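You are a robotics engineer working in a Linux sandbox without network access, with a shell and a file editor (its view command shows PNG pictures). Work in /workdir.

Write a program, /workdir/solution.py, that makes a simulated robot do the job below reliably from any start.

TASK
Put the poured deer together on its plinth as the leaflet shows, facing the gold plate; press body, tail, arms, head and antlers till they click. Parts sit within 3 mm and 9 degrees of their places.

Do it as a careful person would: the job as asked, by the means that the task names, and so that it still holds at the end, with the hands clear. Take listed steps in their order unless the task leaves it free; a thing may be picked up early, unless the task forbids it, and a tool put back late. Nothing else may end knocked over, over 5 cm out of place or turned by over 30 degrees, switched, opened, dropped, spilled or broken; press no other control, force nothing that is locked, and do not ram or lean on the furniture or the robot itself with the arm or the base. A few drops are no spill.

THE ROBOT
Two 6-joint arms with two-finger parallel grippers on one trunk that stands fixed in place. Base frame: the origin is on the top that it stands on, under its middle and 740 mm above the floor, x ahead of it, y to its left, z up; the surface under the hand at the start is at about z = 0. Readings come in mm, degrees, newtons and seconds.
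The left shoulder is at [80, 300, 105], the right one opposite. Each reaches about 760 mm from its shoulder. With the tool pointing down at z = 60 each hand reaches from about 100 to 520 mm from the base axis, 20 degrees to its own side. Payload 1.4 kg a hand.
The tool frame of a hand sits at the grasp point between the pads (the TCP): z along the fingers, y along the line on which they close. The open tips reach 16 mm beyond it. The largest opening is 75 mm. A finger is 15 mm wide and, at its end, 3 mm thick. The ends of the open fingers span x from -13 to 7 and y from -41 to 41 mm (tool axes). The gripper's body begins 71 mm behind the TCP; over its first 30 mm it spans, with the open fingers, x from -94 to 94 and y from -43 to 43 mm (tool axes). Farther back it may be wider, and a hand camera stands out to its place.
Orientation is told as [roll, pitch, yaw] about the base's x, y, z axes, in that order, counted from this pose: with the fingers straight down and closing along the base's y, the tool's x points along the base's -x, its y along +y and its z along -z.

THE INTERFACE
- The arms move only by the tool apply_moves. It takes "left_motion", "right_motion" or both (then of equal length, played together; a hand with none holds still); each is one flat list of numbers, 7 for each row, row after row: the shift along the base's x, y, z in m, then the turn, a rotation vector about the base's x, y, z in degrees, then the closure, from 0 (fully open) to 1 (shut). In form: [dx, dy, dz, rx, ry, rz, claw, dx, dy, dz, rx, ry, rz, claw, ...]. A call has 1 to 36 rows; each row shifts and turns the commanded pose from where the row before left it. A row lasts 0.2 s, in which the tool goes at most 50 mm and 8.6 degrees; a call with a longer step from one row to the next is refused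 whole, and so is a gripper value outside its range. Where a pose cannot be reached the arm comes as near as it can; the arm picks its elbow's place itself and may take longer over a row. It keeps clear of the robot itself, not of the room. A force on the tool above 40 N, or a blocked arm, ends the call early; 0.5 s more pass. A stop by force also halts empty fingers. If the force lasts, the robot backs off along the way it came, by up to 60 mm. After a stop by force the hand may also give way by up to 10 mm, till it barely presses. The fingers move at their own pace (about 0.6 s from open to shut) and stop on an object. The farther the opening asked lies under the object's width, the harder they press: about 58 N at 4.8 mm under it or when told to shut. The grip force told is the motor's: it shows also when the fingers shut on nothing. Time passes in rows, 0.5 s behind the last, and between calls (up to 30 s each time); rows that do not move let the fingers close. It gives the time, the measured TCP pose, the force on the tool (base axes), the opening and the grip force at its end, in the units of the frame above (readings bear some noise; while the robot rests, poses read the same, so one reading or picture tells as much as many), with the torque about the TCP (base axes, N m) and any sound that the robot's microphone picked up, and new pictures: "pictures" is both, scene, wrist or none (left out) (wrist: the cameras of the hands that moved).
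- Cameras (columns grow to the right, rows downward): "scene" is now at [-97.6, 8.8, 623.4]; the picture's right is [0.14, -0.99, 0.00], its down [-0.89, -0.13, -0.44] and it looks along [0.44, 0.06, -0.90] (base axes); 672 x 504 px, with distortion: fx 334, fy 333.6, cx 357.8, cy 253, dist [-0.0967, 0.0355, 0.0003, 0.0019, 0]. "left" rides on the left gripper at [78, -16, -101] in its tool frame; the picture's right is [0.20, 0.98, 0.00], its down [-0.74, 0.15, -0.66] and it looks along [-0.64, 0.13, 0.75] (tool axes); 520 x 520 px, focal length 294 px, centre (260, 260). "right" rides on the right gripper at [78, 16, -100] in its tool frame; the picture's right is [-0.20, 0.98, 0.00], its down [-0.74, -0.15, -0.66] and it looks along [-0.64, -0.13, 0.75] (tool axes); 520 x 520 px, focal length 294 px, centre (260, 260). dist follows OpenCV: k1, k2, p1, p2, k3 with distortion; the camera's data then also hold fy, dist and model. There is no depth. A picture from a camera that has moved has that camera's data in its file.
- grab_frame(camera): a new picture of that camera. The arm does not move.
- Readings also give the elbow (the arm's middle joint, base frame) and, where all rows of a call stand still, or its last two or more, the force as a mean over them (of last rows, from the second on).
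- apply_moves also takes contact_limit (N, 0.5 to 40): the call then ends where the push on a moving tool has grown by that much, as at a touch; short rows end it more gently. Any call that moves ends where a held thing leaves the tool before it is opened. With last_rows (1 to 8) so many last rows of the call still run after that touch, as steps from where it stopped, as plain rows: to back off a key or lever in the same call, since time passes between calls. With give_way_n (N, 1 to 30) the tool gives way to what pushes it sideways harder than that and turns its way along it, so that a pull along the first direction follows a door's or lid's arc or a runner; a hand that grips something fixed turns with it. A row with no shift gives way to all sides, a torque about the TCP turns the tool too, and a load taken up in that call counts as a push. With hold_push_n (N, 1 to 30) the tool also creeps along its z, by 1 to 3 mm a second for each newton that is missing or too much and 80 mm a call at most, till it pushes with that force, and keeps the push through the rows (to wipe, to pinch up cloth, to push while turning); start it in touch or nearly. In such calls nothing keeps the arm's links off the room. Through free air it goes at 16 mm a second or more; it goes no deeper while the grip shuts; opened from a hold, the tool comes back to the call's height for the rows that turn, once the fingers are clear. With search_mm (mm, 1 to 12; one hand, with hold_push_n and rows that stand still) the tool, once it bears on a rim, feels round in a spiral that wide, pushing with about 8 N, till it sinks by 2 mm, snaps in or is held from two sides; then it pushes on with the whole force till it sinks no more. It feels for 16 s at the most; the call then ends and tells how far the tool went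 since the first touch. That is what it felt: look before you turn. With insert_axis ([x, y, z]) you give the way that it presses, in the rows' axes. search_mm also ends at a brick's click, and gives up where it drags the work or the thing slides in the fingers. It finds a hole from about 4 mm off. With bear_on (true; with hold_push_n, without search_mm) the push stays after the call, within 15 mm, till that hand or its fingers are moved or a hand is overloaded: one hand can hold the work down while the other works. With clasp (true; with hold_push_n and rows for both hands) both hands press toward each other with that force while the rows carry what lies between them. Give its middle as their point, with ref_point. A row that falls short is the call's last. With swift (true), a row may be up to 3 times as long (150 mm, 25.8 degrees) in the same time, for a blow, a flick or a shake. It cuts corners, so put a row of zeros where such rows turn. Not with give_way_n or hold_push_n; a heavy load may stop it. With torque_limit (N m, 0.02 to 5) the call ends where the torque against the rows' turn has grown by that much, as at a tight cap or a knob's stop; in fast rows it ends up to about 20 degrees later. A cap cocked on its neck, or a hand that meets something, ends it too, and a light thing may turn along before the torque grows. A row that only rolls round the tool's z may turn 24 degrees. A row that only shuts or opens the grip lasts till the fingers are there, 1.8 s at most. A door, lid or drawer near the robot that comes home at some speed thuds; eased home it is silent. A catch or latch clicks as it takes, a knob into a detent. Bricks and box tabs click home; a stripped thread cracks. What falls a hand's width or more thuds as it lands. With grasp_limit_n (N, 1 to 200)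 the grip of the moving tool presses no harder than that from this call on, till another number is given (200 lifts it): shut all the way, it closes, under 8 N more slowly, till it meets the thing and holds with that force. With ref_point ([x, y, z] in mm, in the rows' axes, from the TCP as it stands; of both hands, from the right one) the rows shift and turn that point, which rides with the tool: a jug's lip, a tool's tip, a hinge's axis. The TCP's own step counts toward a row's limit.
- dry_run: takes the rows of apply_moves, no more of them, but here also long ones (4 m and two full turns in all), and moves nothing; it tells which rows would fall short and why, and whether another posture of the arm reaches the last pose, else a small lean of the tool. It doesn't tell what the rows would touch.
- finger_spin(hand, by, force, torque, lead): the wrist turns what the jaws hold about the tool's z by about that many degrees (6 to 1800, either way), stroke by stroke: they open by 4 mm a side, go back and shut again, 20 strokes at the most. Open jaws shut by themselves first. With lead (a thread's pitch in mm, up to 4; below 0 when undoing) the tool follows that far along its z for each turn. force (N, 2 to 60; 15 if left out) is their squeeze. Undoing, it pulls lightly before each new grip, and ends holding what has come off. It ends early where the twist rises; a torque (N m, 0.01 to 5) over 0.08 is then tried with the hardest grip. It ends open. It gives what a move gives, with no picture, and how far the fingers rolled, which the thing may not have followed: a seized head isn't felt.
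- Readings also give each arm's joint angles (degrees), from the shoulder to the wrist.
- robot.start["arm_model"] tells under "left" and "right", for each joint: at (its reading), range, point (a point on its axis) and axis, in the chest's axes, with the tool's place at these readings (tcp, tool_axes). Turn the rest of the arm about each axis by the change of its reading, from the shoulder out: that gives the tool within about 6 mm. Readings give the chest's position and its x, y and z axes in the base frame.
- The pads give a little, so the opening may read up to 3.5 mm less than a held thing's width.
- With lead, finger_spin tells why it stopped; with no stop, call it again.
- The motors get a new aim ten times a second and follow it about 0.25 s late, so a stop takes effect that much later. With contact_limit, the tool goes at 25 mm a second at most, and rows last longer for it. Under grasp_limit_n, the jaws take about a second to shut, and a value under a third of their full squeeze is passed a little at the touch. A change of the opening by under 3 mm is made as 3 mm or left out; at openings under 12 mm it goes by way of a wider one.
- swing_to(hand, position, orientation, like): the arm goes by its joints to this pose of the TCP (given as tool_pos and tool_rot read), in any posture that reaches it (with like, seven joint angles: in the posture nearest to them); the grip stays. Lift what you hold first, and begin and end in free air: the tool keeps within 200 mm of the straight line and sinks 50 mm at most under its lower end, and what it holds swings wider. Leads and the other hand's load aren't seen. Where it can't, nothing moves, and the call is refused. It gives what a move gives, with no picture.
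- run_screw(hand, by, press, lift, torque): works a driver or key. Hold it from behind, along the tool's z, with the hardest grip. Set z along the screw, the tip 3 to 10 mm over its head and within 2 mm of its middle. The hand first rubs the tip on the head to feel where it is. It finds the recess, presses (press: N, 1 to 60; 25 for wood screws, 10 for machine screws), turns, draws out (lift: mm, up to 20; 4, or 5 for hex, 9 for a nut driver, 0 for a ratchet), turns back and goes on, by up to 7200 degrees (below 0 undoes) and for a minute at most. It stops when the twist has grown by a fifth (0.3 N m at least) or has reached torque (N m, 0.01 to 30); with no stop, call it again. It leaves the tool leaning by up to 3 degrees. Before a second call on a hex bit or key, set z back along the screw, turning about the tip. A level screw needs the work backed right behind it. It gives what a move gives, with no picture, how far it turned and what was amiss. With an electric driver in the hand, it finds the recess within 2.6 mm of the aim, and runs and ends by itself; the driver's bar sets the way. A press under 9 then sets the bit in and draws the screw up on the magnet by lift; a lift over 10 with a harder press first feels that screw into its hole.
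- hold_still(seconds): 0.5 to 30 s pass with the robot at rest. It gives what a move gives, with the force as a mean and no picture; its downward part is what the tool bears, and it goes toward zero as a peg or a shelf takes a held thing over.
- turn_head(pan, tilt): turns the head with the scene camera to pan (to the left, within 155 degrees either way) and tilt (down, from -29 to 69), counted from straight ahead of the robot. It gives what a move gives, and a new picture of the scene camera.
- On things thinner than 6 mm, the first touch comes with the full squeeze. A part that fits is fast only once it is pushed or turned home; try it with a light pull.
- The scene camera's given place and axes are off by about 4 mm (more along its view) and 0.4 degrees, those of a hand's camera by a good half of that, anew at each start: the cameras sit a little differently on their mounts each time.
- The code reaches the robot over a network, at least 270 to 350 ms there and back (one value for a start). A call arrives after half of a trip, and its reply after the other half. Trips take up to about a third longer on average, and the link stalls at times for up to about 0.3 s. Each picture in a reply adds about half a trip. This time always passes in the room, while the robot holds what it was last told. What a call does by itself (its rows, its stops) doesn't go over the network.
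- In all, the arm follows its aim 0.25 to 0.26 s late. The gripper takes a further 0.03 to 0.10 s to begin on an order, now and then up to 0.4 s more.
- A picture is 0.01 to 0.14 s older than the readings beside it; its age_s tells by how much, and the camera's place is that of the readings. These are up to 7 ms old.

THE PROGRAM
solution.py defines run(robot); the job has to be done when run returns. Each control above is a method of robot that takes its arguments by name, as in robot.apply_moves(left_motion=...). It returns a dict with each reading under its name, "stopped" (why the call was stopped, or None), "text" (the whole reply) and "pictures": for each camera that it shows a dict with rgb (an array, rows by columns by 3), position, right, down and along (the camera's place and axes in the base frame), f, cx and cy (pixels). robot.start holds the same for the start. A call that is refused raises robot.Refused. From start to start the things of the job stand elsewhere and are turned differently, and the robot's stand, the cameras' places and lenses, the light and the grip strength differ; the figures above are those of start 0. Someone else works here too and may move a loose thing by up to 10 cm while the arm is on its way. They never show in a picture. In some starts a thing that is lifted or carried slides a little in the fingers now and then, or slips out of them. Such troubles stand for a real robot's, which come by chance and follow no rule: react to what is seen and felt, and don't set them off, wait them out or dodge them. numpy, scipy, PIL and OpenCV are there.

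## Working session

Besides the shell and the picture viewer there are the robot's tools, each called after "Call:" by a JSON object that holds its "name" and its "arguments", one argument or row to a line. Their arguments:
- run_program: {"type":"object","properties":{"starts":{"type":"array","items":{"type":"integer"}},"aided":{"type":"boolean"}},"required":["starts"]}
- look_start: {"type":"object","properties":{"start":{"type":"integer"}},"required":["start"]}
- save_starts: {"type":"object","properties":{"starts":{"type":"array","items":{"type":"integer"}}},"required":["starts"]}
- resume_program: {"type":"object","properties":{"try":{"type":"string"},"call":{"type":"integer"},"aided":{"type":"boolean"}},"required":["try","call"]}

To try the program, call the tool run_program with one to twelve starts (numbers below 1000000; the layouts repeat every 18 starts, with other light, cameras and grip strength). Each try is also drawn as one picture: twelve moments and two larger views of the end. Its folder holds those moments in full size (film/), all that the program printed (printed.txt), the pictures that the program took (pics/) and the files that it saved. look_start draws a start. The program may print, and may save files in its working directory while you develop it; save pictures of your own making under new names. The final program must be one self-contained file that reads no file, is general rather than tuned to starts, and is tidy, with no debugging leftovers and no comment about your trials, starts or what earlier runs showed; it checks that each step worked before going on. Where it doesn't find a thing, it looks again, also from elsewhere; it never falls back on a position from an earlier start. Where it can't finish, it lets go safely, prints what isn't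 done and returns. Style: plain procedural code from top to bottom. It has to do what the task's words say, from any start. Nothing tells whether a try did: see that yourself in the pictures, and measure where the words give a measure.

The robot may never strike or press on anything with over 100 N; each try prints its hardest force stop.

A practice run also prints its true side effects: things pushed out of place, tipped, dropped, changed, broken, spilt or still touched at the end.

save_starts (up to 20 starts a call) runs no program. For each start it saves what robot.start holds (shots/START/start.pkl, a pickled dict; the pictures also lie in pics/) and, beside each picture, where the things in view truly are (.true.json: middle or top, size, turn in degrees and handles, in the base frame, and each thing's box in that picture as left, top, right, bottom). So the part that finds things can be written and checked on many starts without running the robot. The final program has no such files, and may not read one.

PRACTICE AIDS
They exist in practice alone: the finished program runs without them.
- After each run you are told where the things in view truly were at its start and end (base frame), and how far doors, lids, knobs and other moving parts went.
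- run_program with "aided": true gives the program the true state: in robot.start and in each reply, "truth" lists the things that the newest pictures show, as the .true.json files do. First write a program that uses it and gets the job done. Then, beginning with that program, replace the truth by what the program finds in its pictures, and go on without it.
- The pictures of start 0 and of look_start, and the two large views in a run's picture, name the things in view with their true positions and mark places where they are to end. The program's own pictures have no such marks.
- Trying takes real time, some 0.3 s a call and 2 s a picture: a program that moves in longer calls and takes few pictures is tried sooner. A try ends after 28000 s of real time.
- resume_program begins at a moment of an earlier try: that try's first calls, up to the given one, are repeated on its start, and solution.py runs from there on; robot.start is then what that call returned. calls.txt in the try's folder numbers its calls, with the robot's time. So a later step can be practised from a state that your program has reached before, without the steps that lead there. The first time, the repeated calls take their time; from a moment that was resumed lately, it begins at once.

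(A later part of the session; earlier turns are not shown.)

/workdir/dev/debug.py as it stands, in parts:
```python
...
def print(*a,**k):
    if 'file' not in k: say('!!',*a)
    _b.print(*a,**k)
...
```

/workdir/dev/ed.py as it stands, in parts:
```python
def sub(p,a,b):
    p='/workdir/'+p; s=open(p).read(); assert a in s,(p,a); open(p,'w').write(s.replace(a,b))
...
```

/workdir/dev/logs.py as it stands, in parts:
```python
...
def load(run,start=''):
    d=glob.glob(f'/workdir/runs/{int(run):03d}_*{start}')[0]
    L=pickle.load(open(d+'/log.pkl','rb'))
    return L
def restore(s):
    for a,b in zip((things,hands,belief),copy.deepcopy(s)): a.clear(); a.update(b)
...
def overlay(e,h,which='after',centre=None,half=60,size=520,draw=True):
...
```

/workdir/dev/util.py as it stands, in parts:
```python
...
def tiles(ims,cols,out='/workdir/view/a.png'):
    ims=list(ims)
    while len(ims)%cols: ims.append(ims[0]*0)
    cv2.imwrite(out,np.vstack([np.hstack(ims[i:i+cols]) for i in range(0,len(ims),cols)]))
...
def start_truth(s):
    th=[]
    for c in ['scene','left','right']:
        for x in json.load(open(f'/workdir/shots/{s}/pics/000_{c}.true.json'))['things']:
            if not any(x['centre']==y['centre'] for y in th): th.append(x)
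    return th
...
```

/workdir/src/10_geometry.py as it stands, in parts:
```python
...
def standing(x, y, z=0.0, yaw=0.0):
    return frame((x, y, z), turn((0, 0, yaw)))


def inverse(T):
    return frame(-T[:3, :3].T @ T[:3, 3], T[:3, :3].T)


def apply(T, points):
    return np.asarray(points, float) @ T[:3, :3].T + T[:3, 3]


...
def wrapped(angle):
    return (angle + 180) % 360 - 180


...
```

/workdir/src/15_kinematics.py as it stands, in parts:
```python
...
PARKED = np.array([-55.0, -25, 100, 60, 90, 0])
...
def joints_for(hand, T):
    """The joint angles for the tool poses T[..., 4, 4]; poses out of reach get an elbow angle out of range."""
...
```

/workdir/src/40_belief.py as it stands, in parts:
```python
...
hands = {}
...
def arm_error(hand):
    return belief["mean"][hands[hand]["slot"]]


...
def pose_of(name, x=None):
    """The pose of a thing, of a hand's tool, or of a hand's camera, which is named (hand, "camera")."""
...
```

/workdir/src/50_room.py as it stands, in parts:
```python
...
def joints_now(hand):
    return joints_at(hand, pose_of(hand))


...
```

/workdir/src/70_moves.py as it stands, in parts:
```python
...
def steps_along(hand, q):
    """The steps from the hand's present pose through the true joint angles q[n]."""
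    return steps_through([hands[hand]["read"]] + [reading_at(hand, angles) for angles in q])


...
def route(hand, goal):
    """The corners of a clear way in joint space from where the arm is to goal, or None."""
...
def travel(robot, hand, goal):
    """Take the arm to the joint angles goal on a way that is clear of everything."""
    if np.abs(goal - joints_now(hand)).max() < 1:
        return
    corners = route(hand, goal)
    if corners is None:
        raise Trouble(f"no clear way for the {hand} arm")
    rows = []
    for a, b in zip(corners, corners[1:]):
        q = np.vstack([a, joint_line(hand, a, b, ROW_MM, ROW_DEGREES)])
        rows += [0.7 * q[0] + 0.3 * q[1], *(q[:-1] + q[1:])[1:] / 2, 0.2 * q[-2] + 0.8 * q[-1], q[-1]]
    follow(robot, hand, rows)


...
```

```bash
cd /workdir && for f in dev/ed.py dev/mk.sh dev/debug.py dev/full.py dev/drop.py dev/mkr.py dev/show.py dev/logs.py dev/tfall.py dev/base.py; do echo "=== $f"; cat $f; done; ls runs | tail -30
```

```text
=== dev/ed.py
def sub(p,a,b):
    p='/workdir/'+p; s=open(p).read(); assert a in s,(p,a); open(p,'w').write(s.replace(a,b))
def between(p,a,b,new):
    p='/workdir/'+p; s=open(p).read(); i=s.index(a); j=s.index(b,i) if b else len(s); open(p,'w').write(s[:i]+new+s[j:])
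=== dev/mk.sh
#!/bin/bash
cd /workdir; cat src/*.py dev/debug.py dev/$1.py > solution.py; python -m py_compile solution.py && wc -l solution.py
=== dev/debug.py
# ---- development hooks
import pickle as _pickle, time as _time, copy as _copy, traceback as _tb
np.set_printoptions(precision=1, suppress=True, linewidth=200)
DBG={'calls':0,'truth':[], 'log':[], 'reply':None,'t0':_time.time()}
_out=open('out.txt','w')
def say(*a): print(f"[{DBG['calls']}]",*a,file=_out,flush=True)
import builtins as _b
def print(*a,**k):
    if 'file' not in k: say('!!',*a)
    _b.print(*a,**k)
class _Spy:
    def __init__(s,robot): s._r=robot; s.start=robot.start; s.Refused=robot.Refused
    def __getattr__(s,k):
        f=getattr(s._r,k)
        def g(**kw):
            r=f(**kw); DBG['calls']+=1
            if k=='apply_moves': DBG['reply']=r
            DBG.setdefault('moves',[]).append((DBG['calls'],k,kw,{a:b for a,b in r.items() if a not in ('pictures',)}))
            if r.get('truth'): DBG['truth']=r['truth']
            for c,p in (r.get('pictures') or {}).items(): DBG.setdefault('pics',{})[c]=(DBG['calls'],p)
            extra=[l for l in r['text'].split('\n') if not l.startswith(('truth','The true','picture','left_','right_','time_s','chest','head pan','left joints','right joints','stops so far')) and l.strip()]
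            txt=' | '.join(extra).replace('the force on the tool changed by as much as was asked; the commanded pose now lies on the row\'s line, as far along as the tool got','touch')
            if k!='grab_frame' and txt : say('  ~',txt[:200])
            return r
        return g
def snapshot(): return _copy.deepcopy((things,hands,belief))
def restore(s):
    for a,b in zip((things,hands,belief),_copy.deepcopy(s)): a.clear(); a.update(b)
def short(n): return n if n in HANDS else ''.join(w[:2] for w in n.split()) if ' ' in n else n[:4]
def _slim(s):
    s[2]['cov']=s[2]['cov'].astype(np.float64); return s
def hook(name,before=None,after=None):
    f=globals()[name]
    def g(*a,**k):
        x=before(*a,**k) if before else None
        r=f(*a,**k)
        if after: after(r,x,*a,**k)
        return r
    globals()[name]=g
def _after_study(met,before,views,*a,**k):
    if DBG.get('replay'): return
    DBG['log'].append({'call':DBG['calls'],'pics':{h:DBG['pics'][h] for h in views},'before':before,'after':snapshot(),'truth':DBG['truth'],'met':met})
    say('look',''.join(h[0] for h in views),' '.join(f'{short(n)}:{100*s.mean():.0f}' for n,s in met.items()))
hook('study',lambda *a,**k:snapshot(),_after_study)
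def _plan(p,t,name,shunned):
    if p is None: say('plan',name,None); return
    tilt=lambda P:int(angle_between((P@p['grasp'])[:3,2],-UP))
    say('plan',name,p['hand'],'to',p.get('to','PRESS'),round(p['cost'],1),'pad',apply(p['grasp'],(-1,0,9)).round(0),'tilt',tilt(pose_of(name)),
        tilt(pose_of(p['to'])@p['pose']) if p.get('to','left') not in HANDS else '',f'{_time.process_time()-t:.0f}s')
for _n in ('plan_carry','plan_press'): hook(_n,lambda *a:_time.process_time(),_plan)
def _F(hand): return DBG['reply'].get(hand+'_force')
hook('lower',lambda robot,hand,goal:say('above',difference(pose_of(hand),goal(0))),lambda r,x,robot,hand,goal:say('down',difference(pose_of(hand),goal(0)),'F',_F(hand)))
hook('grip',lambda robot,hand,name,grasp,width:difference(pose_of(hand),pose_of(name)@grasp),lambda r,x,robot,hand,name,grasp,width:say('grip',name,x,round(width,1),hands[hand]['width']))
def _after_lean(r,x,robot,hand,point,before,after,rows,**k):
    say('  lean',round(float(after[1])),'F',r[0].get(hand+'_force'),'w',hands[hand]['width'],'drift',r[2],'moved',difference(pose_of(hand),DBG['p0']))
hook('lean_on',None,_after_lean)
for _n in ('press','wiggle'): hook(_n,lambda robot,hand,name:DBG.update(p0=pose_of(hand)))
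def _after_take(met,x,views,names):
    if len(names)==1 and len(views)==2:
        DBG['log'].append({'call':DBG['calls'],'pics':{h:DBG['pics'][h] for h in views},'before':x,'after':snapshot(),'truth':DBG['truth'],'met':met})
        say('link',{k:round(v.mean(),2) for k,v in met.items()})
hook('take_in',lambda *a:snapshot(),_after_take)
hook('leave',None,lambda r,x,robot,hand,name,on,c:say('left',name,'on',on,difference(things[name]['pose'],PLACES[name][1]) if name in PLACES and on==PLACES[name][0] else ''))
hook('seek',lambda robot,name:say('seek',name))
hook('refit_held',lambda view,hand,name:things[name]['pose'].copy(),lambda r,x,view,hand,name:say('refit',name,difference(things[name]['pose'],x)))
def _scene(v,x,robot): DBG.setdefault('scenes',[]).append((DBG['calls'],snapshot(),{k:(cv2.imencode('.png',a)[1] if k=='rgb' else a) for k,a in DBG['pics']['scene'][1].items()}))
hook('scene_view',None,_scene)
def _pre_again(before,views,name,pose): DBG['replay']=True
def _post_again(r,x,before,views,name,pose):
    DBG['replay']=False; say('  again',name,r.round(2).tolist(),'up',pose_of(name)[2,:3].round(2).tolist(),'moved',difference(pose_of(name),pose))
hook('study_again',_pre_again,_post_again)
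def _hv(views,x,robot,*c):
    if _tb.extract_stack()[-4].name=='inspect_fallen':
        DBG['log'].append({'call':DBG['calls'],'pics':{h:DBG['pics'][h] for h in views},'before':snapshot(),'after':snapshot(),'truth':DBG['truth'],'met':{},'fallen':True})
hook('hand_views',None,_hv)
def dump():
    for e in DBG['log']:
        e['pics']={h:(c,{k:(cv2.imencode('.png',v)[1] if k=='rgb' else v) for k,v in p.items()}) for h,(c,p) in e['pics'].items()}
    _pickle.dump(DBG['log'],open('log.pkl','wb'))
    _pickle.dump(DBG['moves'],open('moves.pkl','wb'))
    _pickle.dump(DBG.get('scenes'),open('scenes.pkl','wb'))
    say('real time',int(_time.time()-DBG['t0']),'cpu',int(_time.process_time()))
=== dev/full.py
_run=run
def run(robot):
    try: _run(_Spy(robot))
    except Exception: say(_tb.format_exc()); raise
    finally: dump()
=== dev/drop.py
_run=run
_rng=None; _dropped=set(); _follow=follow
DROP=['first leg','body','tail','orange arm','collar','head','gold antler','blue antler']
def follow(robot,hand,q):
    name=held_by(hand)
    if name in DROP and name not in _dropped and len(q)>=10 and _tb.extract_stack()[-2].name=='travel':
        _dropped.add(name); n=_rng.integers(3,len(q))
        _follow(robot,hand,q[:n]); say('DROP',name,'from',pose_of(name)[:3,3],'up',pose_of(name)[2,:3])
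        hands[hand]['closure']=float(1-(things[name]['width']+8)/75); drive(robot,hand,[REST]*4)
        hands[hand]['closure']=1.0; drive(robot,hand,[REST]*4)
        raise Trouble('forced drop')
    return _follow(robot,hand,q)
def _after_fallen(r,t,robot,name):
    tr=[(x['centre'],x.get('tilt'),x.get('yaw')) for x in DBG['truth'] if kind_of(name) in x['name'] and np.linalg.norm(np.array(x['centre'])-middle_of(name,pose_of(name)))<40]
    say('FALLEN',name,r,middle_of(name,pose_of(name)),'up',pose_of(name)[2,:3].round(2).tolist(),'tilt',int(angle_between(pose_of(name)[:3,2],UP)),'low',round(apply(pose_of(name),SHAPES[name]['corners'])[:,2].min(),1),things[name]['on'],'truth',tr,f'{_time.process_time()-t:.0f}s')
hook('inspect_fallen',lambda *a:_time.process_time(),_after_fallen)
def run(robot):
    global _rng
    _rng=np.random.default_rng(int(abs(robot.start['left_tool_pos'][2]*10+robot.start['right_tool_pos'][2]*1000)))
    try: _run(_Spy(robot))
    except Exception: say(_tb.format_exc()); raise
    finally: dump()
=== dev/mkr.py
# usage: mkr.py script run:start:call ...   builds solution.py with embedded beliefs; the one whose hand pose matches robot.start is used
import sys,pickle,base64,zlib,glob
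snaps=[]
for a in sys.argv[2:]:
    r,s,c=a.split(':'); L=pickle.load(open(f'/workdir/runs/{int(r):03d}_start{s}/log.pkl','rb'))
    e=[e for e in L if e['call']<=int(c)][-1]; snaps.append((int(c),e['after']))
src=''.join(open(f).read() for f in sorted(glob.glob('/workdir/src/*.py')))+open('/workdir/dev/debug.py').read()
src+=f'''
import zlib as _z, base64 as _64
_SNAPS=_pickle.loads(_z.decompress(_64.b64decode({base64.b64encode(zlib.compress(pickle.dumps(snaps)))!r})))
def run(robot):
    c,s=min(_SNAPS,key=lambda s:sum(np.linalg.norm(s[1][1][h]['read'][:3,3]-robot.start[h+'_tool_pos']) for h in HANDS))
    restore(s); DBG['calls']=c; robot=_Spy(robot)
    for h in HANDS: hands[h]['read'],hands[h]['width']=read_pose(robot.start,h),robot.start[h+'_grip_width']
    try: script(robot)
    except Exception: say(_tb.format_exc())
    finally: dump()
'''+open(f'/workdir/dev/{sys.argv[1]}.py').read()
open('/workdir/solution.py','w').write(src); compile(src,'s','exec'); print('built')
=== dev/show.py
# usage: show.py run start thing half call[:hand]...
exec(open('/workdir/dev/logs.py').read())
L=load(sys.argv[1],'start'+sys.argv[2]); name=sys.argv[3].replace('_',' '); half=float(sys.argv[4]); ims=[]
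for a in sys.argv[5:]:
    raw=a.endswith('r'); before=a.endswith('b'); c=int(a.rstrip('rb')); e=[e for e in L if e['call']==c][-1]
    for h in e['pics']:
        restore(e['after']); centre=None if name=='-' else middle_of(name,pose_of(name))
        ims.append(overlay(e,h,'before' if before else 'after',centre,half,400 if len(sys.argv)>7 else 520,not raw))
tiles(ims,min(len(ims),3 if len(ims)!=4 else 2))
=== dev/logs.py
exec(open('/workdir/dev/base.py').read())
import copy
def load(run,start=''):
    d=glob.glob(f'/workdir/runs/{int(run):03d}_*{start}')[0]
    L=pickle.load(open(d+'/log.pkl','rb'))
    return L
def restore(s):
    for a,b in zip((things,hands,belief),copy.deepcopy(s)): a.clear(); a.update(b)
def pic(e,h):
    p=dict(e['pics'][h][1]); p['rgb']=cv2.imdecode(p['rgb'],1); return p
def overlay(e,h,which='after',centre=None,half=60,size=520,draw=True):
    restore(e[which]); p=pic(e,h); v=make_view(p)
    im=p['rgb'][:,:,::-1].copy(); x0=y0=0; sc=size/520
    if centre is not None:
        c=apply(inverse(pose_of((h,'camera'))),centre); uv=project(v,c); r=int(min(260,half*v['focal'][0]/c[2]))
        x0,y0=np.clip(np.round(uv).astype(int),-100,620)-r; sc=size/(2*r)
        im=cv2.copyMakeBorder(im,400,400,400,400,0)[y0+400:y0+400+2*r,x0+400:x0+400+2*r]
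    im=cv2.resize(im,(size,size),interpolation=cv2.INTER_CUBIC)
    if draw:
        for n,l in seen_outlines(h,v,[n for n in things if n!='leaflet']+list(HANDS)).items():
            for q in l['pixel']: cv2.circle(im,tuple(np.round((q-[x0,y0]+0.5)*sc-0.5).astype(int).tolist()),1 if sc>1.5 else 0,(0,255,255) if n in e['met'] else (0,0,255),-1)
    im=im[::-1,::-1].copy(); cv2.putText(im,f"{e['call']} {h}",(5,15),0,0.5,(255,255,0),1)
    return im
=== dev/tfall.py
# usage: tfall.py run start name call...   replays inspect_fallen on stored pictures
exec(open('/workdir/dev/logs.py').read())
def replay(L,name,calls,verbose=True,guess=None):
    es=[[e for e in L if e['call']==c][0] for c in calls]; restore(es[0]['before']); things[name]['fallen']=True
    if guess is not None: place_thing(name,None,guess,np.ones(6))
    it=iter(es); used=[]
    def close_view(robot,name,elev,rays):
        e=next(it); h=list(e['pics'])[0]; used.append(e)
        for k in HANDS: hands[k].update({a:e['before'][1][k][a] for a in ('read','width')})
        rays.append(0); return h,{**make_view(pic(e,h)),'pose':pose_of((h,'camera'))}
    g=globals(); g['close_view']=close_view; sa=g.setdefault('_sa',study_again)
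    def again(before,views,name,pose):
        r=sa(before,views,name,pose)
        if verbose: print('  again',r.round(2),'up',pose_of(name)[2,:3].round(2),'moved',difference(pose_of(name),pose).round(1))
        return r
    g['study_again']=again; t0=time.time()
    try: ok=inspect_fallen(None,name)
    except StopIteration: ok='out of pictures'
    tr=[(x['centre'],x.get('tilt'),x.get('yaw')) for x in used[-1]['truth'] if kind_of(name) in x['name']]
    print(name,ok,len(used),middle_of(name,pose_of(name)).round(1),'tilt',int(angle_between(pose_of(name)[:3,2],UP)),'low',apply(pose_of(name),SHAPES[name]['corners'])[:,2].min().round(1),tr,f'{time.time()-t0:.0f}s')
    return used
def picture(used,name,half=40):
    final=copy_of_belief(); ims=[]
    for e in used:
        return_to(final); h=list(e['pics'])[0]
        for k in HANDS: hands[k].update({a:e['before'][1][k][a] for a in ('read','width')})
        ims.append(overlay({**e,'after':copy_of_belief(),'met':{name:1}},h,'after',middle_of(name,pose_of(name)),half,400))
    tiles(ims,min(3,len(ims)))
if __name__=='__main__':
    name=sys.argv[3].replace('_',' '); picture(replay(load(sys.argv[1],'start'+sys.argv[2]),name,list(map(int,sys.argv[4:]))),name)
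=== dev/base.py
import pickle,sys,json,time,glob,os
for f in sorted(glob.glob('/workdir/src/*.py')): exec(compile(open(f).read(),f,'exec'))
exec(open('/workdir/dev/util.py').read())
np.set_printoptions(precision=2, suppress=True, linewidth=180)
016_start0
016_start18
017_start0
017_start18
018_start18
019_start18
020_start18
021_start18
022_start0
022_start4
022_start5
022_start7
023_start7
024_start5
025_start7
026_start0
026_start1
026_start10
026_start4
026_start5
026_start7
027_start1
027_start2
027_start3
028_start12
028_start13
028_start16
028_start6
028_start8
028_start9
```

```bash
cd /workdir && head -c 5000 runs/028_start9/out.txt; echo; grep -n "refused" runs/028_start12/out.txt | head -5; cat dev/util.py
```

```text
[3] seek plinth
[5] look r plin:98 right:87 grar:91
[8] link {('right', 'plinth'): np.float64(0.71)}
[8] seek head
[11] look l left:87 head:63
[11] look l head:92 left:87
[14] link {('left', 'head'): np.float64(0.86), ('right', 'head'): np.float64(0.85)}
[14] seek orange arm
[17] look r right:78 orar:97 blan:98 grar:100 rack:99
[17] seek rack
[19] look r right:96 orar:85 blan:100 rack:84
[19] seek green arm
[21] look r right:75 plin:79 grar:96 coll:100 rack:93
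[21] seek plinth
[23] look r plin:91 right:94 coll:96
[23] seek collar
[25] look r plin:97 right:93 coll:99 grar:94 head:100
[25] seek body
[28] look l body:93 left:75 sele:95
[28] look l left:73 body:86 sele:94
[28] seek second leg
[30] look l left:63 sele:93 body:93 coll:100
[30] seek head
[32] look l left:74 head:82 file:88
[32] look l left:74 file:87
[32] seek first leg
[34] look l left:85 file:98
[34] seek blue antler
[37] look r right:96 blan:98 rack:69
[37] look r right:96 blan:98 rack:71
[37] seek tail
[39] look r right:97 blan:98 rack:70
[39] look r right:97 blan:98 rack:70
[41] look r right:93 blan:99 orar:97 rack:87
[41] look r right:93 blan:97 orar:97 rack:86
[43] look r right:96 blan:100 orar:96 rack:83
[43] look r right:96 orar:94 blan:100 rack:78
[45] look r right:94 blan:100 orar:98 rack:84
[45] look r right:94 blan:100 orar:98 rack:84
[49] look r right:97 blan:98 rack:69
[49] look r right:97 blan:100 rack:70
[51] look r right:93 blan:100 orar:97 rack:87
[51] look r right:94 blan:94 orar:97 rack:85
[53] look r right:95 blan:100 orar:94 rack:81
[53] look r right:95 orar:96 blan:100 rack:77
[55] look r right:94 blan:100 orar:94 rack:89
[55] look r right:94 blan:99 orar:94 rack:88
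[55] seek tail
[61]   again tail [0.35, 0.35, 0.35] up [-0.73, -0.06, 0.68] moved [0. 0. 0. 0. 0. 0.]
[61]   again tail [0.5, 0.35, 0.35] up [0.49, 0.66, -0.57] moved [ 0.5 -2.4  4.5 -3.9 -6.3 -3.3]
[63]   again tail [0.35, 0.35, 0.35, 0.35] up [-0.27, 0.84, 0.47] moved [0. 0. 0. 0. 0. 0.]
[65]   again tail [0.35, 0.35, 0.35, 0.35] up [-0.59, 0.8, 0.05] moved [0. 0. 0. 0. 0. 0.]
[65]   again tail [0.35, 0.35, 0.35, 0.35] up [0.15, 0.99, 0.08] moved [0. 0. 0. 0. 0. 0.]
[65]   again tail [0.35, 0.35, 0.35, 0.35] up [0.25, 0.25, 0.93] moved [0. 0. 0. 0. 0. 0.]
[65]   again tail [0.35, 0.35, 0.35, 0.35] up [0.37, -0.22, 0.9] moved [0. 0. 0. 0. 0. 0.]
[67]   again tail [0.35, 0.35, 0.35, 0.35] up [0.84, -0.05, 0.54] moved [0. 0. 0. 0. 0. 0.]
[67]   again tail [0.35, 0.35, 0.35, 0.56] up [0.82, -0.45, -0.35] moved [ 0.1  0.2 -0.2  2.1 -2.9 -4.5]
[67]   again tail [0.35, 0.35, 0.35, 0.52] up [-0.04, 0.92, -0.38] moved [ 0.9  0.5 -0.7 -1.6  2.5  4.9]
[67]   again tail [0.35, 0.35, 0.35, 0.53] up [-0.68, 0.6, -0.42] moved [ 0.4  0.6  1.  -2.8 -0.6  9.7]
[67] FALLEN tail False [ 273.7 -327.4  186.2] up [0.82, -0.45, -0.35] tilt 110 low 175.1 None truth [] 54s
[75]   again tail [0.35, 0.35, 0.35] up [0.2, 0.98, 0.01] moved [0. 0. 0. 0. 0. 0.]
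[75]   again tail [0.35, 0.35, 0.35] up [0.94, 0.03, -0.33] moved [0. 0. 0. 0. 0. 0.]
[75]   again tail [0.35, 0.35, 0.35] up [-0.84, -0.31, 0.45] moved [0. 0. 0. 0. 0. 0.]
[75]   again tail [0.35, 0.35, 0.35] up [-0.82, -0.56, -0.14] moved [0. 0. 0. 0. 0. 0.]
[77]   again tail [0.35, 0.35, 0.35, 0.35] up [0.67, 0.13, -0.73] moved [0. 0. 0. 0. 0. 0.]
[79]   again tail [0.51, 0.35, 0.35, 0.35] up [-0.97, -0.24, -0.01] moved [ 1.2  8.5  0.1  0.5 -0.9 -5. ]
[79]   again tail [0.35, 0.35, 0.35, 0.35] up [0.8, -0.6, -0.01] moved [0. 0. 0. 0. 0. 0.]
[79]   again tail [0.57, 0.35, 0.35, 0.35] up [0.87, 0.49, -0.1] moved [ 1.2  8.  -0.6 -1.  -3.   7.6]
[79]   again tail [0.35, 0.35, 0.35, 0.35] up [0.52, -0.52, -0.68] moved [0. 0. 0. 0. 0. 0.]
[81]   again tail [0.35, 0.35, 0.35, 0.35] up [0.42, -0.31, -0.86] moved [0. 0. 0. 0. 0. 0.]
[81]   again tail [0.35, 0.35, 0.35, 0.35] up [0.2, -0.93, -0.29] moved [0. 0. 0. 0. 0. 0.]
[81]   again tail [0.35, 0.35, 0.35, 0.35] up [-0.16, 0.23, -0.96] moved [0. 0. 0. 0. 0. 0.]
[81]   again tail [0.35, 0.35, 0.35, 0.35] up [0.04, 0.6, -0.8] moved [0. 0. 0. 0. 0. 0.]
[81] FALLEN tail False [517.1 534.4  94.3] up [0.42, -0.31, -0.86] tilt 148 low 78.9 None truth [] 41s
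[89]   again tail [0.35, 0.67, 0.35] up [0.48, 0.57, -0.67] moved [ 0.   0.   0.1 -0.1 -0.1 -0. ]
[89]   again tail [0.35, 0.35, 0.35] up [-0.28, 0.78, -0.56] moved [0. 0. 0. 0. 0. 0.]
[89]   again tail [0.35, 0.67, 0.35] up [0.22, 0.64, 0.73] moved [-0.1 -0.   0.1 -0.1 -0.2  0.5]
[89]   again tail [0.35, 0.66, 0.35] up [0.64, 0.74, 0.2] moved [ 0.4  0.7  0.1 -1.3 -2.9  1.7]
[91]   again tail [0.35, 0.35, 0.35, 0.35] up [0.11, 0.65, 0.75] moved [0. 0. 0. 0. 0. 0.]
[91]   again tail [0.35, 0.35, 0.35, 0.35] up [-0.85, 0.4, -0.35] moved [0. 0. 0. 0. 0. 0.]
[91]   again tail [0.35, 0.35, 0.35, 0.35] up [0.47, 0.31, 0.83] moved [0. 0. 0. 0. 0. 0.]
[91]   again tail [0.35, 0.35, 0.35, 0.35] up [-0.38, -0.16, 0.91] moved [0. 0. 0. 0. 0. 0.]
[93]   again tail [0.35, 0.35, 0.35, 0.35] up [-0.91, -0.31, -0.26] moved [0. 0. 0. 0. 0. 0.]
[93]   again t
148:[238] !! tail: a move was refused: row 2 steps farther than a row can; nothing moved
149:[240] !! tail: a move was refused: row 2 steps farther than a row can; nothing moved
150:[242] !! tail: a move was refused: row 2 steps farther than a row can; nothing moved
151:[244] !! tail: a move was refused: row 2 steps farther than a row can; nothing moved
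152:[246] !! tail: a move was refused: row 2 steps farther than a row can; nothing moved
np.set_printoptions(precision=2, suppress=True, linewidth=180)
def tiles(ims,cols,out='/workdir/view/a.png'):
    ims=list(ims)
    while len(ims)%cols: ims.append(ims[0]*0)
    cv2.imwrite(out,np.vstack([np.hstack(ims[i:i+cols]) for i in range(0,len(ims),cols)]))
def crop_overlay(view,rgb,things,centre_cam,half_mm,size=390,label='',gamma=1):
    uv=project(view,np.array(centre_cam)); half=int(min(250,half_mm*view['focal'][0]/centre_cam[2]))
    x,y=np.clip(np.round(uv).astype(int),-100,700); sc=size/(2*half)
    if gamma!=1: rgb=(255*(rgb/255.)**gamma).astype(np.uint8)
    im=cv2.copyMakeBorder(rgb[:,:,::-1],400,400,400,400,0)[y-half+400:y+half+400,x-half+400:x+half+400]
    im=cv2.resize(im,(size,size),interpolation=cv2.INTER_CUBIC)
    l=outlines(view,things,2) if things else None
    if l is not None:
        for p in l['pixel']: cv2.circle(im,tuple(np.round((p-[x-half,y-half]+0.5)*sc-0.5).astype(int).tolist()),1 if sc>1.5 else 0,(0,255,255),-1)
    if view['dist'] is None: im=im[::-1,::-1].copy()
    cv2.putText(im,label,(5,15),0,0.5,(255,255,0),1)
    return im
def truth_poses(T):
    """poses of upright things from a truth list"""
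    out={}
    def cen(t,off=(0,0),z=0,dyaw=0): return standing(*t['centre'][:2],z,t['yaw']+dyaw)@frame((-off[0],-off[1],0))
    rack=[t for t in T if 'rack' in t['name']]
    for t in T:
        n=t['name']
        if 'plinth' in n: out['plinth']=cen(t)
        elif 'leg' in n: out['leg2' if 'leg1' in out else 'leg1']=cen(t)
        elif 'collar' in n: out['collar']=cen(t,(0,-4.7))
        elif 'body' in n: out['body']=cen(t,(0,5))
        elif 'head' in n: out['head']=cen(t,(0,-4.3))
        elif 'rack' in n: out['rack']=cen(t)
    return out
def start_truth(s):
    th=[]
    for c in ['scene','left','right']:
        for x in json.load(open(f'/workdir/shots/{s}/pics/000_{c}.true.json'))['things']:
            if not any(x['centre']==y['centre'] for y in th): th.append(x)
    return th
ARM_REST={'orange arm':(np.array([[0.2,0.15,0.97,416.41],[0.96,0.16,-0.22,59.48],[-0.18,0.98,-0.11,11.46],[0,0,0,1]]),standing(408,73,0,78)),
 'green arm':(np.array([[0.05,0.05,-1,247.67],[0.99,-0.1,0.05,-172.5],[-0.1,-0.99,-0.05,10.42],[0,0,0,1]]),standing(260,-161,0,-92))}
def truth_all(T):
    P=truth_poses(T); out={k:(None,v) for k,v in P.items() if not k.startswith('leg')}
    for a,b in (('leg1','first leg'),('leg2','second leg')):
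        if a in P: out[b]=(None,P[a])
    for t in T:
        if 'leaflet' in t['name']: out['leaflet']=(None,standing(*t['centre'][:2],0,t['yaw']))
        if t['name']=='deer arm':
            n='orange arm' if t['tilt']==97 else 'green arm'; A,B=ARM_REST[n]; A=frame(A[:3,3],Rotation.from_matrix(A[:3,:3]).as_matrix())
            out[n]=(None,standing(*t['centre'][:2],0,t['yaw'])@inverse(B)@A)
    out['tail']=('rack',standing(0,0,44)); out['gold antler']=('rack',standing(-42,0,44,-90)); out['blue antler']=('rack',standing(84,0,44,-90))
    return out
```

```bash
cd /workdir && python - <<'E'
import json,glob
for s in range(18):
    f=sorted(glob.glob(f'shots/{s}/pics/*scene*.true.json'))[0]
    d=json.load(open(f))
    T=d if isinstance(d,list) else d.get('things',d)
    if s==0: print(json.dumps(T)[:1500])
E
```

```text
[{"name": "figure plinth", "centre": [196.0, 44.0, 32.0], "size": [106.0, 106.0, 64.0], "yaw": -109.0, "tilt": 0, "foot_top_z": [0.0, 64.0], "box": [333, 238, 385, 288]}, {"name": "deer leg", "centre": [153.0, 228.0, 18.0], "size": [31.0, 31.0, 36.0], "yaw": 179.0, "tilt": 0, "foot_top_z": [0.0, 36.0], "box": [257, 258, 275, 278]}, {"name": "deer leg", "centre": [285.0, 173.0, 18.0], "size": [31.0, 31.0, 36.0], "yaw": 28.0, "tilt": 0, "foot_top_z": [0.0, 36.0], "box": [298, 205, 314, 226]}, {"name": "bell collar", "centre": [494.0, -184.0, 6.0], "size": [31.0, 41.0, 12.0], "yaw": 89.0, "tilt": 0, "foot_top_z": [0.0, 12.0], "box": [461, 158, 476, 173]}, {"name": "deer body", "centre": [345.0, 87.0, 37.0], "size": [72.0, 62.0, 73.0], "yaw": -157.0, "tilt": 0, "foot_top_z": [0.0, 73.0], "box": [335, 178, 363, 214]}, {"name": "deer head", "centre": [310.0, 409.0, 23.0], "size": [93.0, 52.0, 46.0], "yaw": -176.0, "tilt": 0, "foot_top_z": [0.0, 46.0], "box":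 [200, 173, 221, 208]}, {"name": "deer tail", "centre": [348.0, -90.0, 51.0], "size": [18.0, 16.0, 31.0], "yaw": -91.0, "tilt": 3, "foot_top_z": [35.0, 66.0], "box": [427, 192, 437, 202]}, {"name": "deer arm", "centre": [168.0, -120.0, 10.0], "size": [37.0, 20.0, 44.0], "yaw": -53.0, "tilt": 97, "foot_top_z": [-5.0, 26.0], "box": [433, 271, 448, 296]}, {"name": "antler", "centre": [337.0, -48.0, 61.0], "size": [29.0, 14.0, 52.0], "yaw": 179.0, "tilt": 0, "foot_top_z": [35.0, 88.0], "box": [408, 184, 416, 201]}, {"name": "deer ar
```

```bash
cd /workdir && export OMP_NUM_THREADS=1 OPENBLAS_NUM_THREADS=1 && cat > /tmp/a.py <<'E'
exec(open('/workdir/dev/base.py').read())
for s in range(18):
    T=start_truth(s); r=[t for t in T if 'rack' in t['name']][0]; P=standing(*r['centre'][:2],0,r['yaw'])
    o=[]
    for t in T:
        if 'tail' in t['name'] or 'antler' in t['name']:
            o.append((t['name'][-4:],apply(inverse(P),t['centre'])[:2].round(0).tolist(),int(wrapped(t['yaw']-r['yaw'])),t['tilt']))
    print(s,o)
E
python /tmp/a.py; python dev/show.py 28 9 rack 110 39r 41r 43r 45r
```

```text
0 [('tail', [-0.0, 4.0], 0, 3), ('tler', [-42.0, -8.0], -90, 0), ('tler', [84.0, -7.0], 90, 0)]
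1 [('tail', [0.0, 4.0], 0, 3), ('tler', [-41.0, -7.0], -90, 0), ('tler', [84.0, -7.0], 90, 0)]
2 [('tail', [-1.0, 4.0], 0, 3), ('tler', [-42.0, -8.0], -90, 0), ('tler', [84.0, -7.0], 90, 0)]
3 [('tail', [1.0, 3.0], 0, 3), ('tler', [-41.0, -7.0], -90, 0), ('tler', [84.0, -8.0], 90, 0)]
4 [('tail', [0.0, 4.0], 0, 3), ('tler', [-41.0, -8.0], -90, 0), ('tler', [85.0, -8.0], 90, 0)]
5 [('tail', [-1.0, 4.0], 0, 3), ('tler', [-43.0, -8.0], -90, 0), ('tler', [84.0, -7.0], 90, 0)]
6 [('tail', [-0.0, 4.0], 0, 3), ('tler', [-43.0, -7.0], -90, 0), ('tler', [84.0, -8.0], 90, 0)]
7 [('tail', [0.0, 4.0], 0, 3), ('tler', [-42.0, -8.0], -90, 0), ('tler', [84.0, -7.0], 90, 0)]
8 [('tail', [-0.0, 4.0], 0, 3), ('tler', [-42.0, -7.0], -90, 0), ('tler', [84.0, -7.0], 90, 0)]
9 [('tail', [-1.0, 4.0], 0, 3), ('tler', [-43.0, -7.0], -90, 0), ('tler', [83.0, -8.0], 90, 0)]
10 [('tail', [-0.0, 4.0], 0, 3), ('tler', [-42.0, -8.0], -90, 0), ('tler', [84.0, -8.0], 90, 0)]
11 [('tail', [0.0, 4.0], 0, 3), ('tler', [-42.0, -7.0], -90, 0), ('tler', [84.0, -7.0], 90, 0)]
12 [('tail', [-1.0, 4.0], 0, 3), ('tler', [-42.0, -7.0], -90, 0), ('tler', [83.0, -8.0], 90, 0)]
13 [('tail', [-0.0, 4.0], 0, 3), ('tler', [-42.0, -7.0], -90, 0), ('tler', [84.0, -8.0], 90, 0)]
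14 [('tail', [-0.0, 4.0], 0, 3), ('tler', [-42.0, -7.0], -90, 0), ('tler', [84.0, -7.0], 90, 0)]
15 [('tail', [-0.0, 4.0], 0, 3), ('tler', [-42.0, -8.0], -90, 0), ('tler', [84.0, -8.0], 90, 0)]
16 [('tail', [-0.0, 4.0], 0, 3), ('tler', [-42.0, -7.0], -90, 0), ('tler', [83.0, -7.0], 90, 0)]
17 [('tail', [-0.0, 4.0], 0, 3), ('tler', [-42.0, -7.0], -90, 0), ('tler', [84.0, -8.0], 90, 0)]
```

View /workdir/view/a.png

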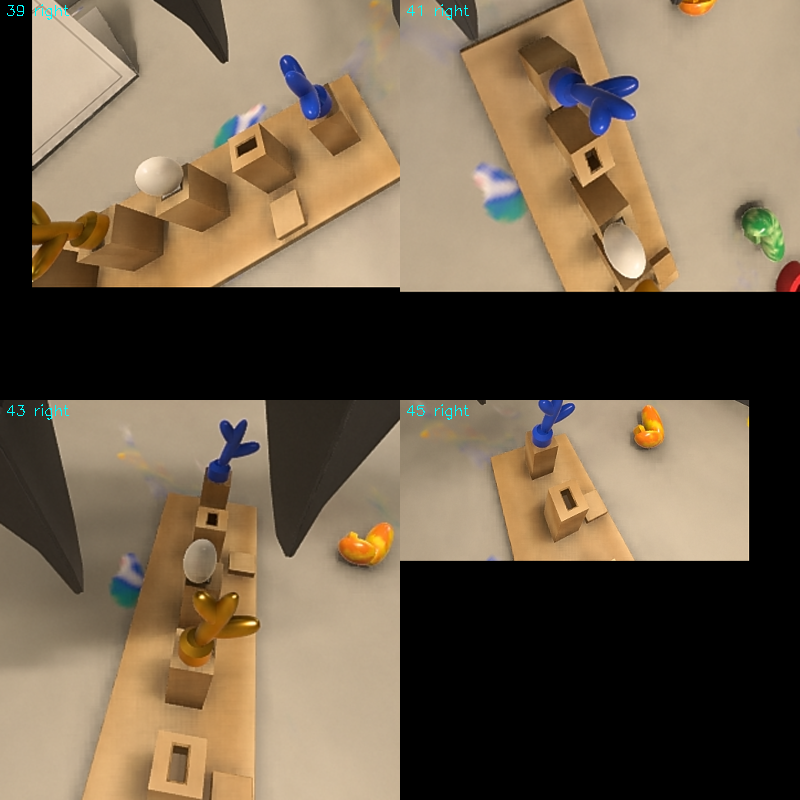

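```bash
cd /workdir && for d in runs/02[2-7]_*; do echo "$d: $(grep -c slipped $d/out.txt 2>/dev/null) $(grep -h '!!' $d/out.txt | head -6 | cut -c1-110 | tr '\n' ';')"; done; sed -n 135,150p runs/028_start12/out.txt | cut -c1-220
```

```text
runs/022_start0: 0 [43] !! first leg: the first leg is not where it should be;[66] !! first leg: the first leg is not where it should be;[80] !! first leg: the first leg is not where it should be;[93] !! first leg: the first leg is not where it should be;[106] !! first leg: the first leg is not where it should be;[120] !! first leg: the first leg is not where it should be;
runs/022_start4: 0 [328] !! head: the head is not where it should be;[337] !! head: the head is not where it should be;[346] !! head: the head is not where it should be;[356] !! head: the head is not where it should be;[365] !! head: the head is not where it should be;[375] !! head: the head is not where it should be;
runs/022_start5: 0 [214] !! tail: the tail does not go in;[277] !! tail: the tail does not go in;[453] !! collar: the right arm stopped on its way: out of reach;[475] !! collar: the right arm stopped on its way: out of reach;[498] !! collar: the right arm stopped on its way: out of reach;[516] !! collar: the right arm stopped on its way: out of reach;
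runs/022_start7: 0 [396] !! head: the head does not go in;[443] !! head: the head does not go in;[518] !! head: the head does not go in;[572] !! head: the head does not go in;[617] !! head: the head does not go in;[643] !! head: the head is not where it should be;
runs/023_start7: 0 
runs/024_start5: 0 
runs/025_start7: 0 
runs/026_start0: 0 [516] !! The deer is put together.;
runs/026_start1: 0 [580] !! The deer is put together.;
runs/026_start10: 2 [54] !! first leg: the left arm stopped on its way: stopped in row 12 (left hand): the held thing left the too;[55] !! first leg: the first leg has slipped out of the left hand;[440] !! head: the left arm stopped on its way: stopped in row 13 (left hand): the held thing left the tool; t;[441] !! head: the head has slipped out of the left hand;[466] !! head: the fingers missed the head;[545] !! gold antler: the right arm stopped on its way: out of reach;
runs/026_start4: 0 [369] !! head: the right arm stopped on its way: out of reach;[387] !! head: the right arm stopped on its way: out of reach;[405] !! head: the right arm stopped on its way: out of reach;[424] !! head: the right arm stopped on its way: out of reach;[441] !! head: the right arm stopped on its way: out of reach;[457] !! head: the right arm stopped on its way: out of reach;
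runs/026_start5: 0 [199] !! tail: the tail is not where it should be;[309] !! collar: the left arm stopped on its way: out of reach;[531] !! blue antler: no clear way for the right arm;[565] !! The deer is put together.;
runs/026_start7: 1 [227] !! orange arm: the orange arm does not go in;[269] !! orange arm: the orange arm is not where it should be;[416] !! collar: the collar has slipped out of the right hand;[602] !! The deer is put together.;
runs/027_start1: 0 
runs/027_start2: 0 
runs/027_start3: 0 
[222] !! tail: there is no way to take hold of the tail
[228] look r body:93 plin:97 right:47 sele:98 tail:74 grar:100 file:94 rack:100
[228] seek tail
[234]   again tail [0.35, 0.35, 0.35] up [0.11, 0.91, -0.39] moved [0. 0. 0. 0. 0. 0.]
[234]   again tail [0.35, 0.35, 0.35] up [1.0, -0.02, -0.07] moved [0. 0. 0. 0. 0. 0.]
[234]   again tail [0.35, 0.35, 0.35] up [-0.73, 0.68, -0.09] moved [0. 0. 0. 0. 0. 0.]
[236]   again tail [0.35, 0.35, 0.35, 0.35] up [0.67, -0.67, -0.33] moved [0. 0. 0. 0. 0. 0.]
[238]   again tail [0.89, 0.86, 0.89, 0.88] up [0.91, 0.4, 0.06] moved [ 0.2  0.  -1.  -1.7  0.3  3.1]
[238]   again tail [0.57, 0.59, 0.67, 0.65] up [0.47, 0.26, -0.84] moved [ 0.5  1.8 -1.6 -0.5  2.1 -8. ]
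[238]   again tail [0.8, 0.76, 0.75, 0.72] up [0.93, -0.21, -0.32] moved [ 0.4  1.  -1.2 -7.9 -0.7  1.8]
[238]   again tail [0.89, 0.72, 0.53, 0.58] up [0.8, 0.44, -0.41] moved [ 0.5  1.4 -2.   0.  -3.4 -4. ]
[238] FALLEN tail True [220.  -27.9   8.6] up [0.91, 0.4, 0.06] tilt 86 low -0.3 None truth [([225.0, -27.0, 8.0], 84, 117.0)] 51s
[238] plan tail left to rack 13.0 pad [ 3.  4. 12.] tilt 27 60 3s
[238] !! tail: a move was refused: row 2 steps farther than a row can; nothing moved
[240] !! tail: a move was refused: row 2 steps farther than a row can; nothing moved
[242] !! tail: a move was refused: row 2 steps farther than a row can; nothing moved
```

```bash
cd /workdir && python - <<'E'
import pickle,numpy as np
np.set_printoptions(precision=2,suppress=True,linewidth=200)
M=pickle.load(open('runs/028_start12/moves.pkl','rb'))
for c,k,kw,r in M:
    if 224<=c<=240 and k=='apply_moves':
        print(c,{a:(np.array(b).reshape(-1,7).shape[0] if 'motion' in a else b) for a,b in kw.items()},r['left_joint angles'],r['right_joint angles'],r['stopped'])
E
```

```text
224 {'right_motion': 3} [-55.3, -25.3, 0.0, 100.5, 59.8, 89.2, 0.1] [59.9, -0.4, 0.0, 102.7, 79.6, 77.9, -104.3] None
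225 {'right_motion': 34} [-55.3, -25.3, 0.0, 100.5, 59.8, 89.2, 0.1] [-55.1, -24.8, 0.0, 100.6, 56.3, 87.7, -0.9] None
227 {'right_motion': 21} [-55.3, -25.3, 0.0, 100.5, 59.8, 89.2, 0.1] [35.0, -7.3, 0.0, 128.2, 44.2, 42.8, 5.3] None
228 {'right_motion': 1, 'pictures': 'wrist'} [-55.3, -25.3, 0.0, 100.5, 59.8, 89.2, 0.1] [35.0, -7.3, 0.0, 128.2, 44.2, 42.8, 5.3] None
229 {'right_motion': 5} [-55.3, -25.3, 0.0, 100.5, 59.8, 89.2, 0.1] [38.6, 18.6, 0.0, 102.5, 55.5, 56.0, -5.8] None
230 {'right_motion': 1, 'pictures': 'wrist'} [-55.3, -25.3, 0.0, 100.5, 59.8, 89.2, 0.1] [38.7, 18.6, 0.0, 102.5, 55.5, 56.0, -5.8] None
231 {'right_motion': 17} [-55.3, -25.3, 0.0, 100.5, 59.8, 89.2, 0.1] [55.2, 5.4, 0.0, 111.6, 58.6, 96.8, 98.9] None
232 {'right_motion': 1, 'pictures': 'wrist'} [-55.3, -25.3, 0.0, 100.5, 59.8, 89.2, 0.1] [55.3, 5.4, 0.0, 111.6, 58.5, 96.7, 98.9] None
233 {'right_motion': 11} [-55.3, -25.3, 0.0, 100.5, 59.8, 89.2, 0.1] [55.5, -43.1, 0.0, 140.5, 42.2, 103.3, 80.1] None
234 {'right_motion': 1, 'pictures': 'wrist'} [-55.3, -25.3, 0.0, 100.5, 59.8, 89.2, 0.1] [55.4, -43.1, 0.0, 140.7, 42.1, 103.3, 80.1] None
235 {'right_motion': 17} [-55.3, -25.3, 0.0, 100.5, 59.8, 89.2, 0.1] [24.5, 7.8, 0.0, 111.5, 79.4, 60.1, 108.3] None
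236 {'right_motion': 1, 'pictures': 'wrist'} [-55.3, -25.3, 0.0, 100.5, 59.8, 89.2, 0.1] [24.5, 7.8, 0.0, 111.5, 79.4, 60.1, 108.3] None
237 {'right_motion': 4} [-55.3, -25.3, 0.0, 100.5, 59.8, 89.2, 0.1] [22.4, 14.1, 0.0, 114.0, 74.2, 52.2, 100.3] None
238 {'right_motion': 1, 'pictures': 'wrist'} [-55.3, -25.3, 0.0, 100.5, 59.8, 89.2, 0.1] [22.4, 14.1, 0.0, 114.0, 74.2, 52.3, 100.3] None
239 {'left_motion': 3} [-55.3, -25.3, 0.0, 100.5, 59.8, 89.2, 0.1] [22.3, 14.1, 0.0, 114.0, 74.2, 52.2, 100.3] None
240 {'right_motion': 3} [-55.3, -25.3, 0.0, 100.5, 59.8, 89.2, 0.1] [22.3, 14.1, 0.0, 114.0, 74.2, 52.2, 100.3] None
```

```bash
cd /workdir && export OMP_NUM_THREADS=1 OPENBLAS_NUM_THREADS=1 && cat > /tmp/a.py <<'E'
exec(open('/workdir/dev/logs.py').read())
L=load(28,'start12'); e=L[-1]; print(e['call']); restore(e['after'])
h='right'; print(joints_now(h), joints_for(h,hands[h]['read']), arm_error(h).round(2))
c=route(h,PARKED); print(c)
class R: pass
def follow(robot,hand,q): print(np.array(steps_along(hand,q))[:5]); print(np.array(q)[:4])
travel(None,h,PARKED)
E
python /tmp/a.py
```

```text
238
[ 22.37  13.87 114.02  76.54  54.5  100.49] [ 22.32  14.1  114.01  74.25  52.26 100.24] [ 3.39  1.68 -3.71 -0.12 -0.19  0.03  0.05 -0.56 -0.11  2.64  1.91  0.25  0.05  0.03  0.57  0.95  2.16  1.37 -3.72 -0.08  0.11  0.09 -0.38  1.02 -0.04  0.16 -0.13  0.07]
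[[ 22.37  13.87 114.02  76.54  54.5  100.49]
 [-55.   -25.   100.    60.    90.     0.  ]]
[[  5.75  -4.85   2.31   0.76  -2.06   0.17]
 [ 21.68 -21.29   9.08   2.26  -8.34   0.76]
 [ 16.31 -19.92   7.39   0.93  -6.99   0.7 ]
 [ 14.57 -21.75   7.29   0.06  -6.94   0.74]
 [ 12.69 -23.45   7.27  -0.8   -6.79   0.75]]
[[ 21.08  13.22 113.79  76.27  55.09  98.81]
 [ 15.92  10.63 112.85  75.16  57.46  92.11]
 [ 11.63   8.47 112.08  74.24  59.43  86.53]
 [  7.33   6.31 111.3   73.33  61.41  80.95]]
```

```bash
cd /workdir && export OMP_NUM_THREADS=1 OPENBLAS_NUM_THREADS=1 && python - <<'E'
exec(open('/workdir/dev/ed.py').read())
sub('src/70_moves.py',"rows += [0.7 * q[0] + 0.3 * q[1],","rows += [0.6 * q[0] + 0.4 * q[1],")
E
cat > /tmp/a.py <<'E'
exec(open('/workdir/dev/logs.py').read())
ims=[]
for s in (6,8,12,13,16):
    L=load(28,f'start{s}'); n=0
    for e in L:
        if not e.get('fallen'): continue
        t=[x for x in e['truth'] if 'tail' in x['name'] and x['centre'][2]<20]
        if not t: continue
        restore(e['after']); h=list(e['pics'])[0]
        c=apply(inverse(pose_of((h,'camera'))),t[0]['centre'])
        if c[2]>260 or np.abs(c[:2]/c[2]).max()>0.6: continue
        n+=1
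        if n>6: break
        print(s,e['call'],t[0]['centre'],t[0]['tilt'],t[0]['yaw'],t[0]['size'])
        ims.append(overlay(e,h,'after',t[0]['centre'],26,200,False))
tiles(ims,6)
E
python /tmp/a.py
```

```text
6 324 [330.0, -22.0, 8.0] 90 -25.0 [18.0, 16.0, 31.0]
6 326 [330.0, -22.0, 8.0] 90 -25.0 [18.0, 16.0, 31.0]
6 328 [330.0, -22.0, 8.0] 90 -25.0 [18.0, 16.0, 31.0]
6 340 [330.0, -22.0, 8.0] 90 -25.0 [18.0, 16.0, 31.0]
6 342 [330.0, -22.0, 8.0] 90 -25.0 [18.0, 16.0, 31.0]
6 344 [330.0, -22.0, 8.0] 90 -25.0 [18.0, 16.0, 31.0]
8 301 [407.0, 34.0, 8.0] 92 5.0 [18.0, 16.0, 31.0]
8 307 [407.0, 34.0, 8.0] 92 5.0 [18.0, 16.0, 31.0]
8 319 [407.0, 34.0, 8.0] 92 5.0 [18.0, 16.0, 31.0]
8 321 [407.0, 34.0, 8.0] 92 5.0 [18.0, 16.0, 31.0]
8 323 [407.0, 34.0, 8.0] 92 5.0 [18.0, 16.0, 31.0]
8 325 [407.0, 34.0, 8.0] 92 5.0 [18.0, 16.0, 31.0]
12 216 [225.0, -27.0, 8.0] 84 117.0 [18.0, 16.0, 31.0]
12 218 [225.0, -27.0, 8.0] 84 117.0 [18.0, 16.0, 31.0]
12 222 [225.0, -27.0, 8.0] 84 117.0 [18.0, 16.0, 31.0]
12 230 [225.0, -27.0, 8.0] 84 117.0 [18.0, 16.0, 31.0]
12 232 [225.0, -27.0, 8.0] 84 117.0 [18.0, 16.0, 31.0]
12 236 [225.0, -27.0, 8.0] 84 117.0 [18.0, 16.0, 31.0]
13 327 [437.0, 96.0, 7.0] 81 -166.0 [18.0, 16.0, 31.0]
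13 329 [437.0, 96.0, 7.0] 81 -166.0 [18.0, 16.0, 31.0]
13 330 [437.0, 96.0, 7.0] 81 -166.0 [18.0, 16.0, 31.0]
13 338 [437.0, 96.0, 7.0] 81 -166.0 [18.0, 16.0, 31.0]
13 340 [437.0, 96.0, 7.0] 81 -166.0 [18.0, 16.0, 31.0]
13 342 [437.0, 96.0, 7.0] 81 -166.0 [18.0, 16.0, 31.0]
16 318 [416.0, 21.0, 8.0] 92 19.0 [18.0, 16.0, 31.0]
16 320 [416.0, 21.0, 8.0] 92 19.0 [18.0, 16.0, 31.0]
16 326 [416.0, 21.0, 8.0] 92 19.0 [18.0, 16.0, 31.0]
16 332 [416.0, 21.0, 8.0] 92 19.0 [18.0, 16.0, 31.0]
16 334 [416.0, 21.0, 8.0] 92 19.0 [18.0, 16.0, 31.0]
16 346 [416.0, 21.0, 8.0] 92 19.0 [18.0, 16.0, 31.0]
```

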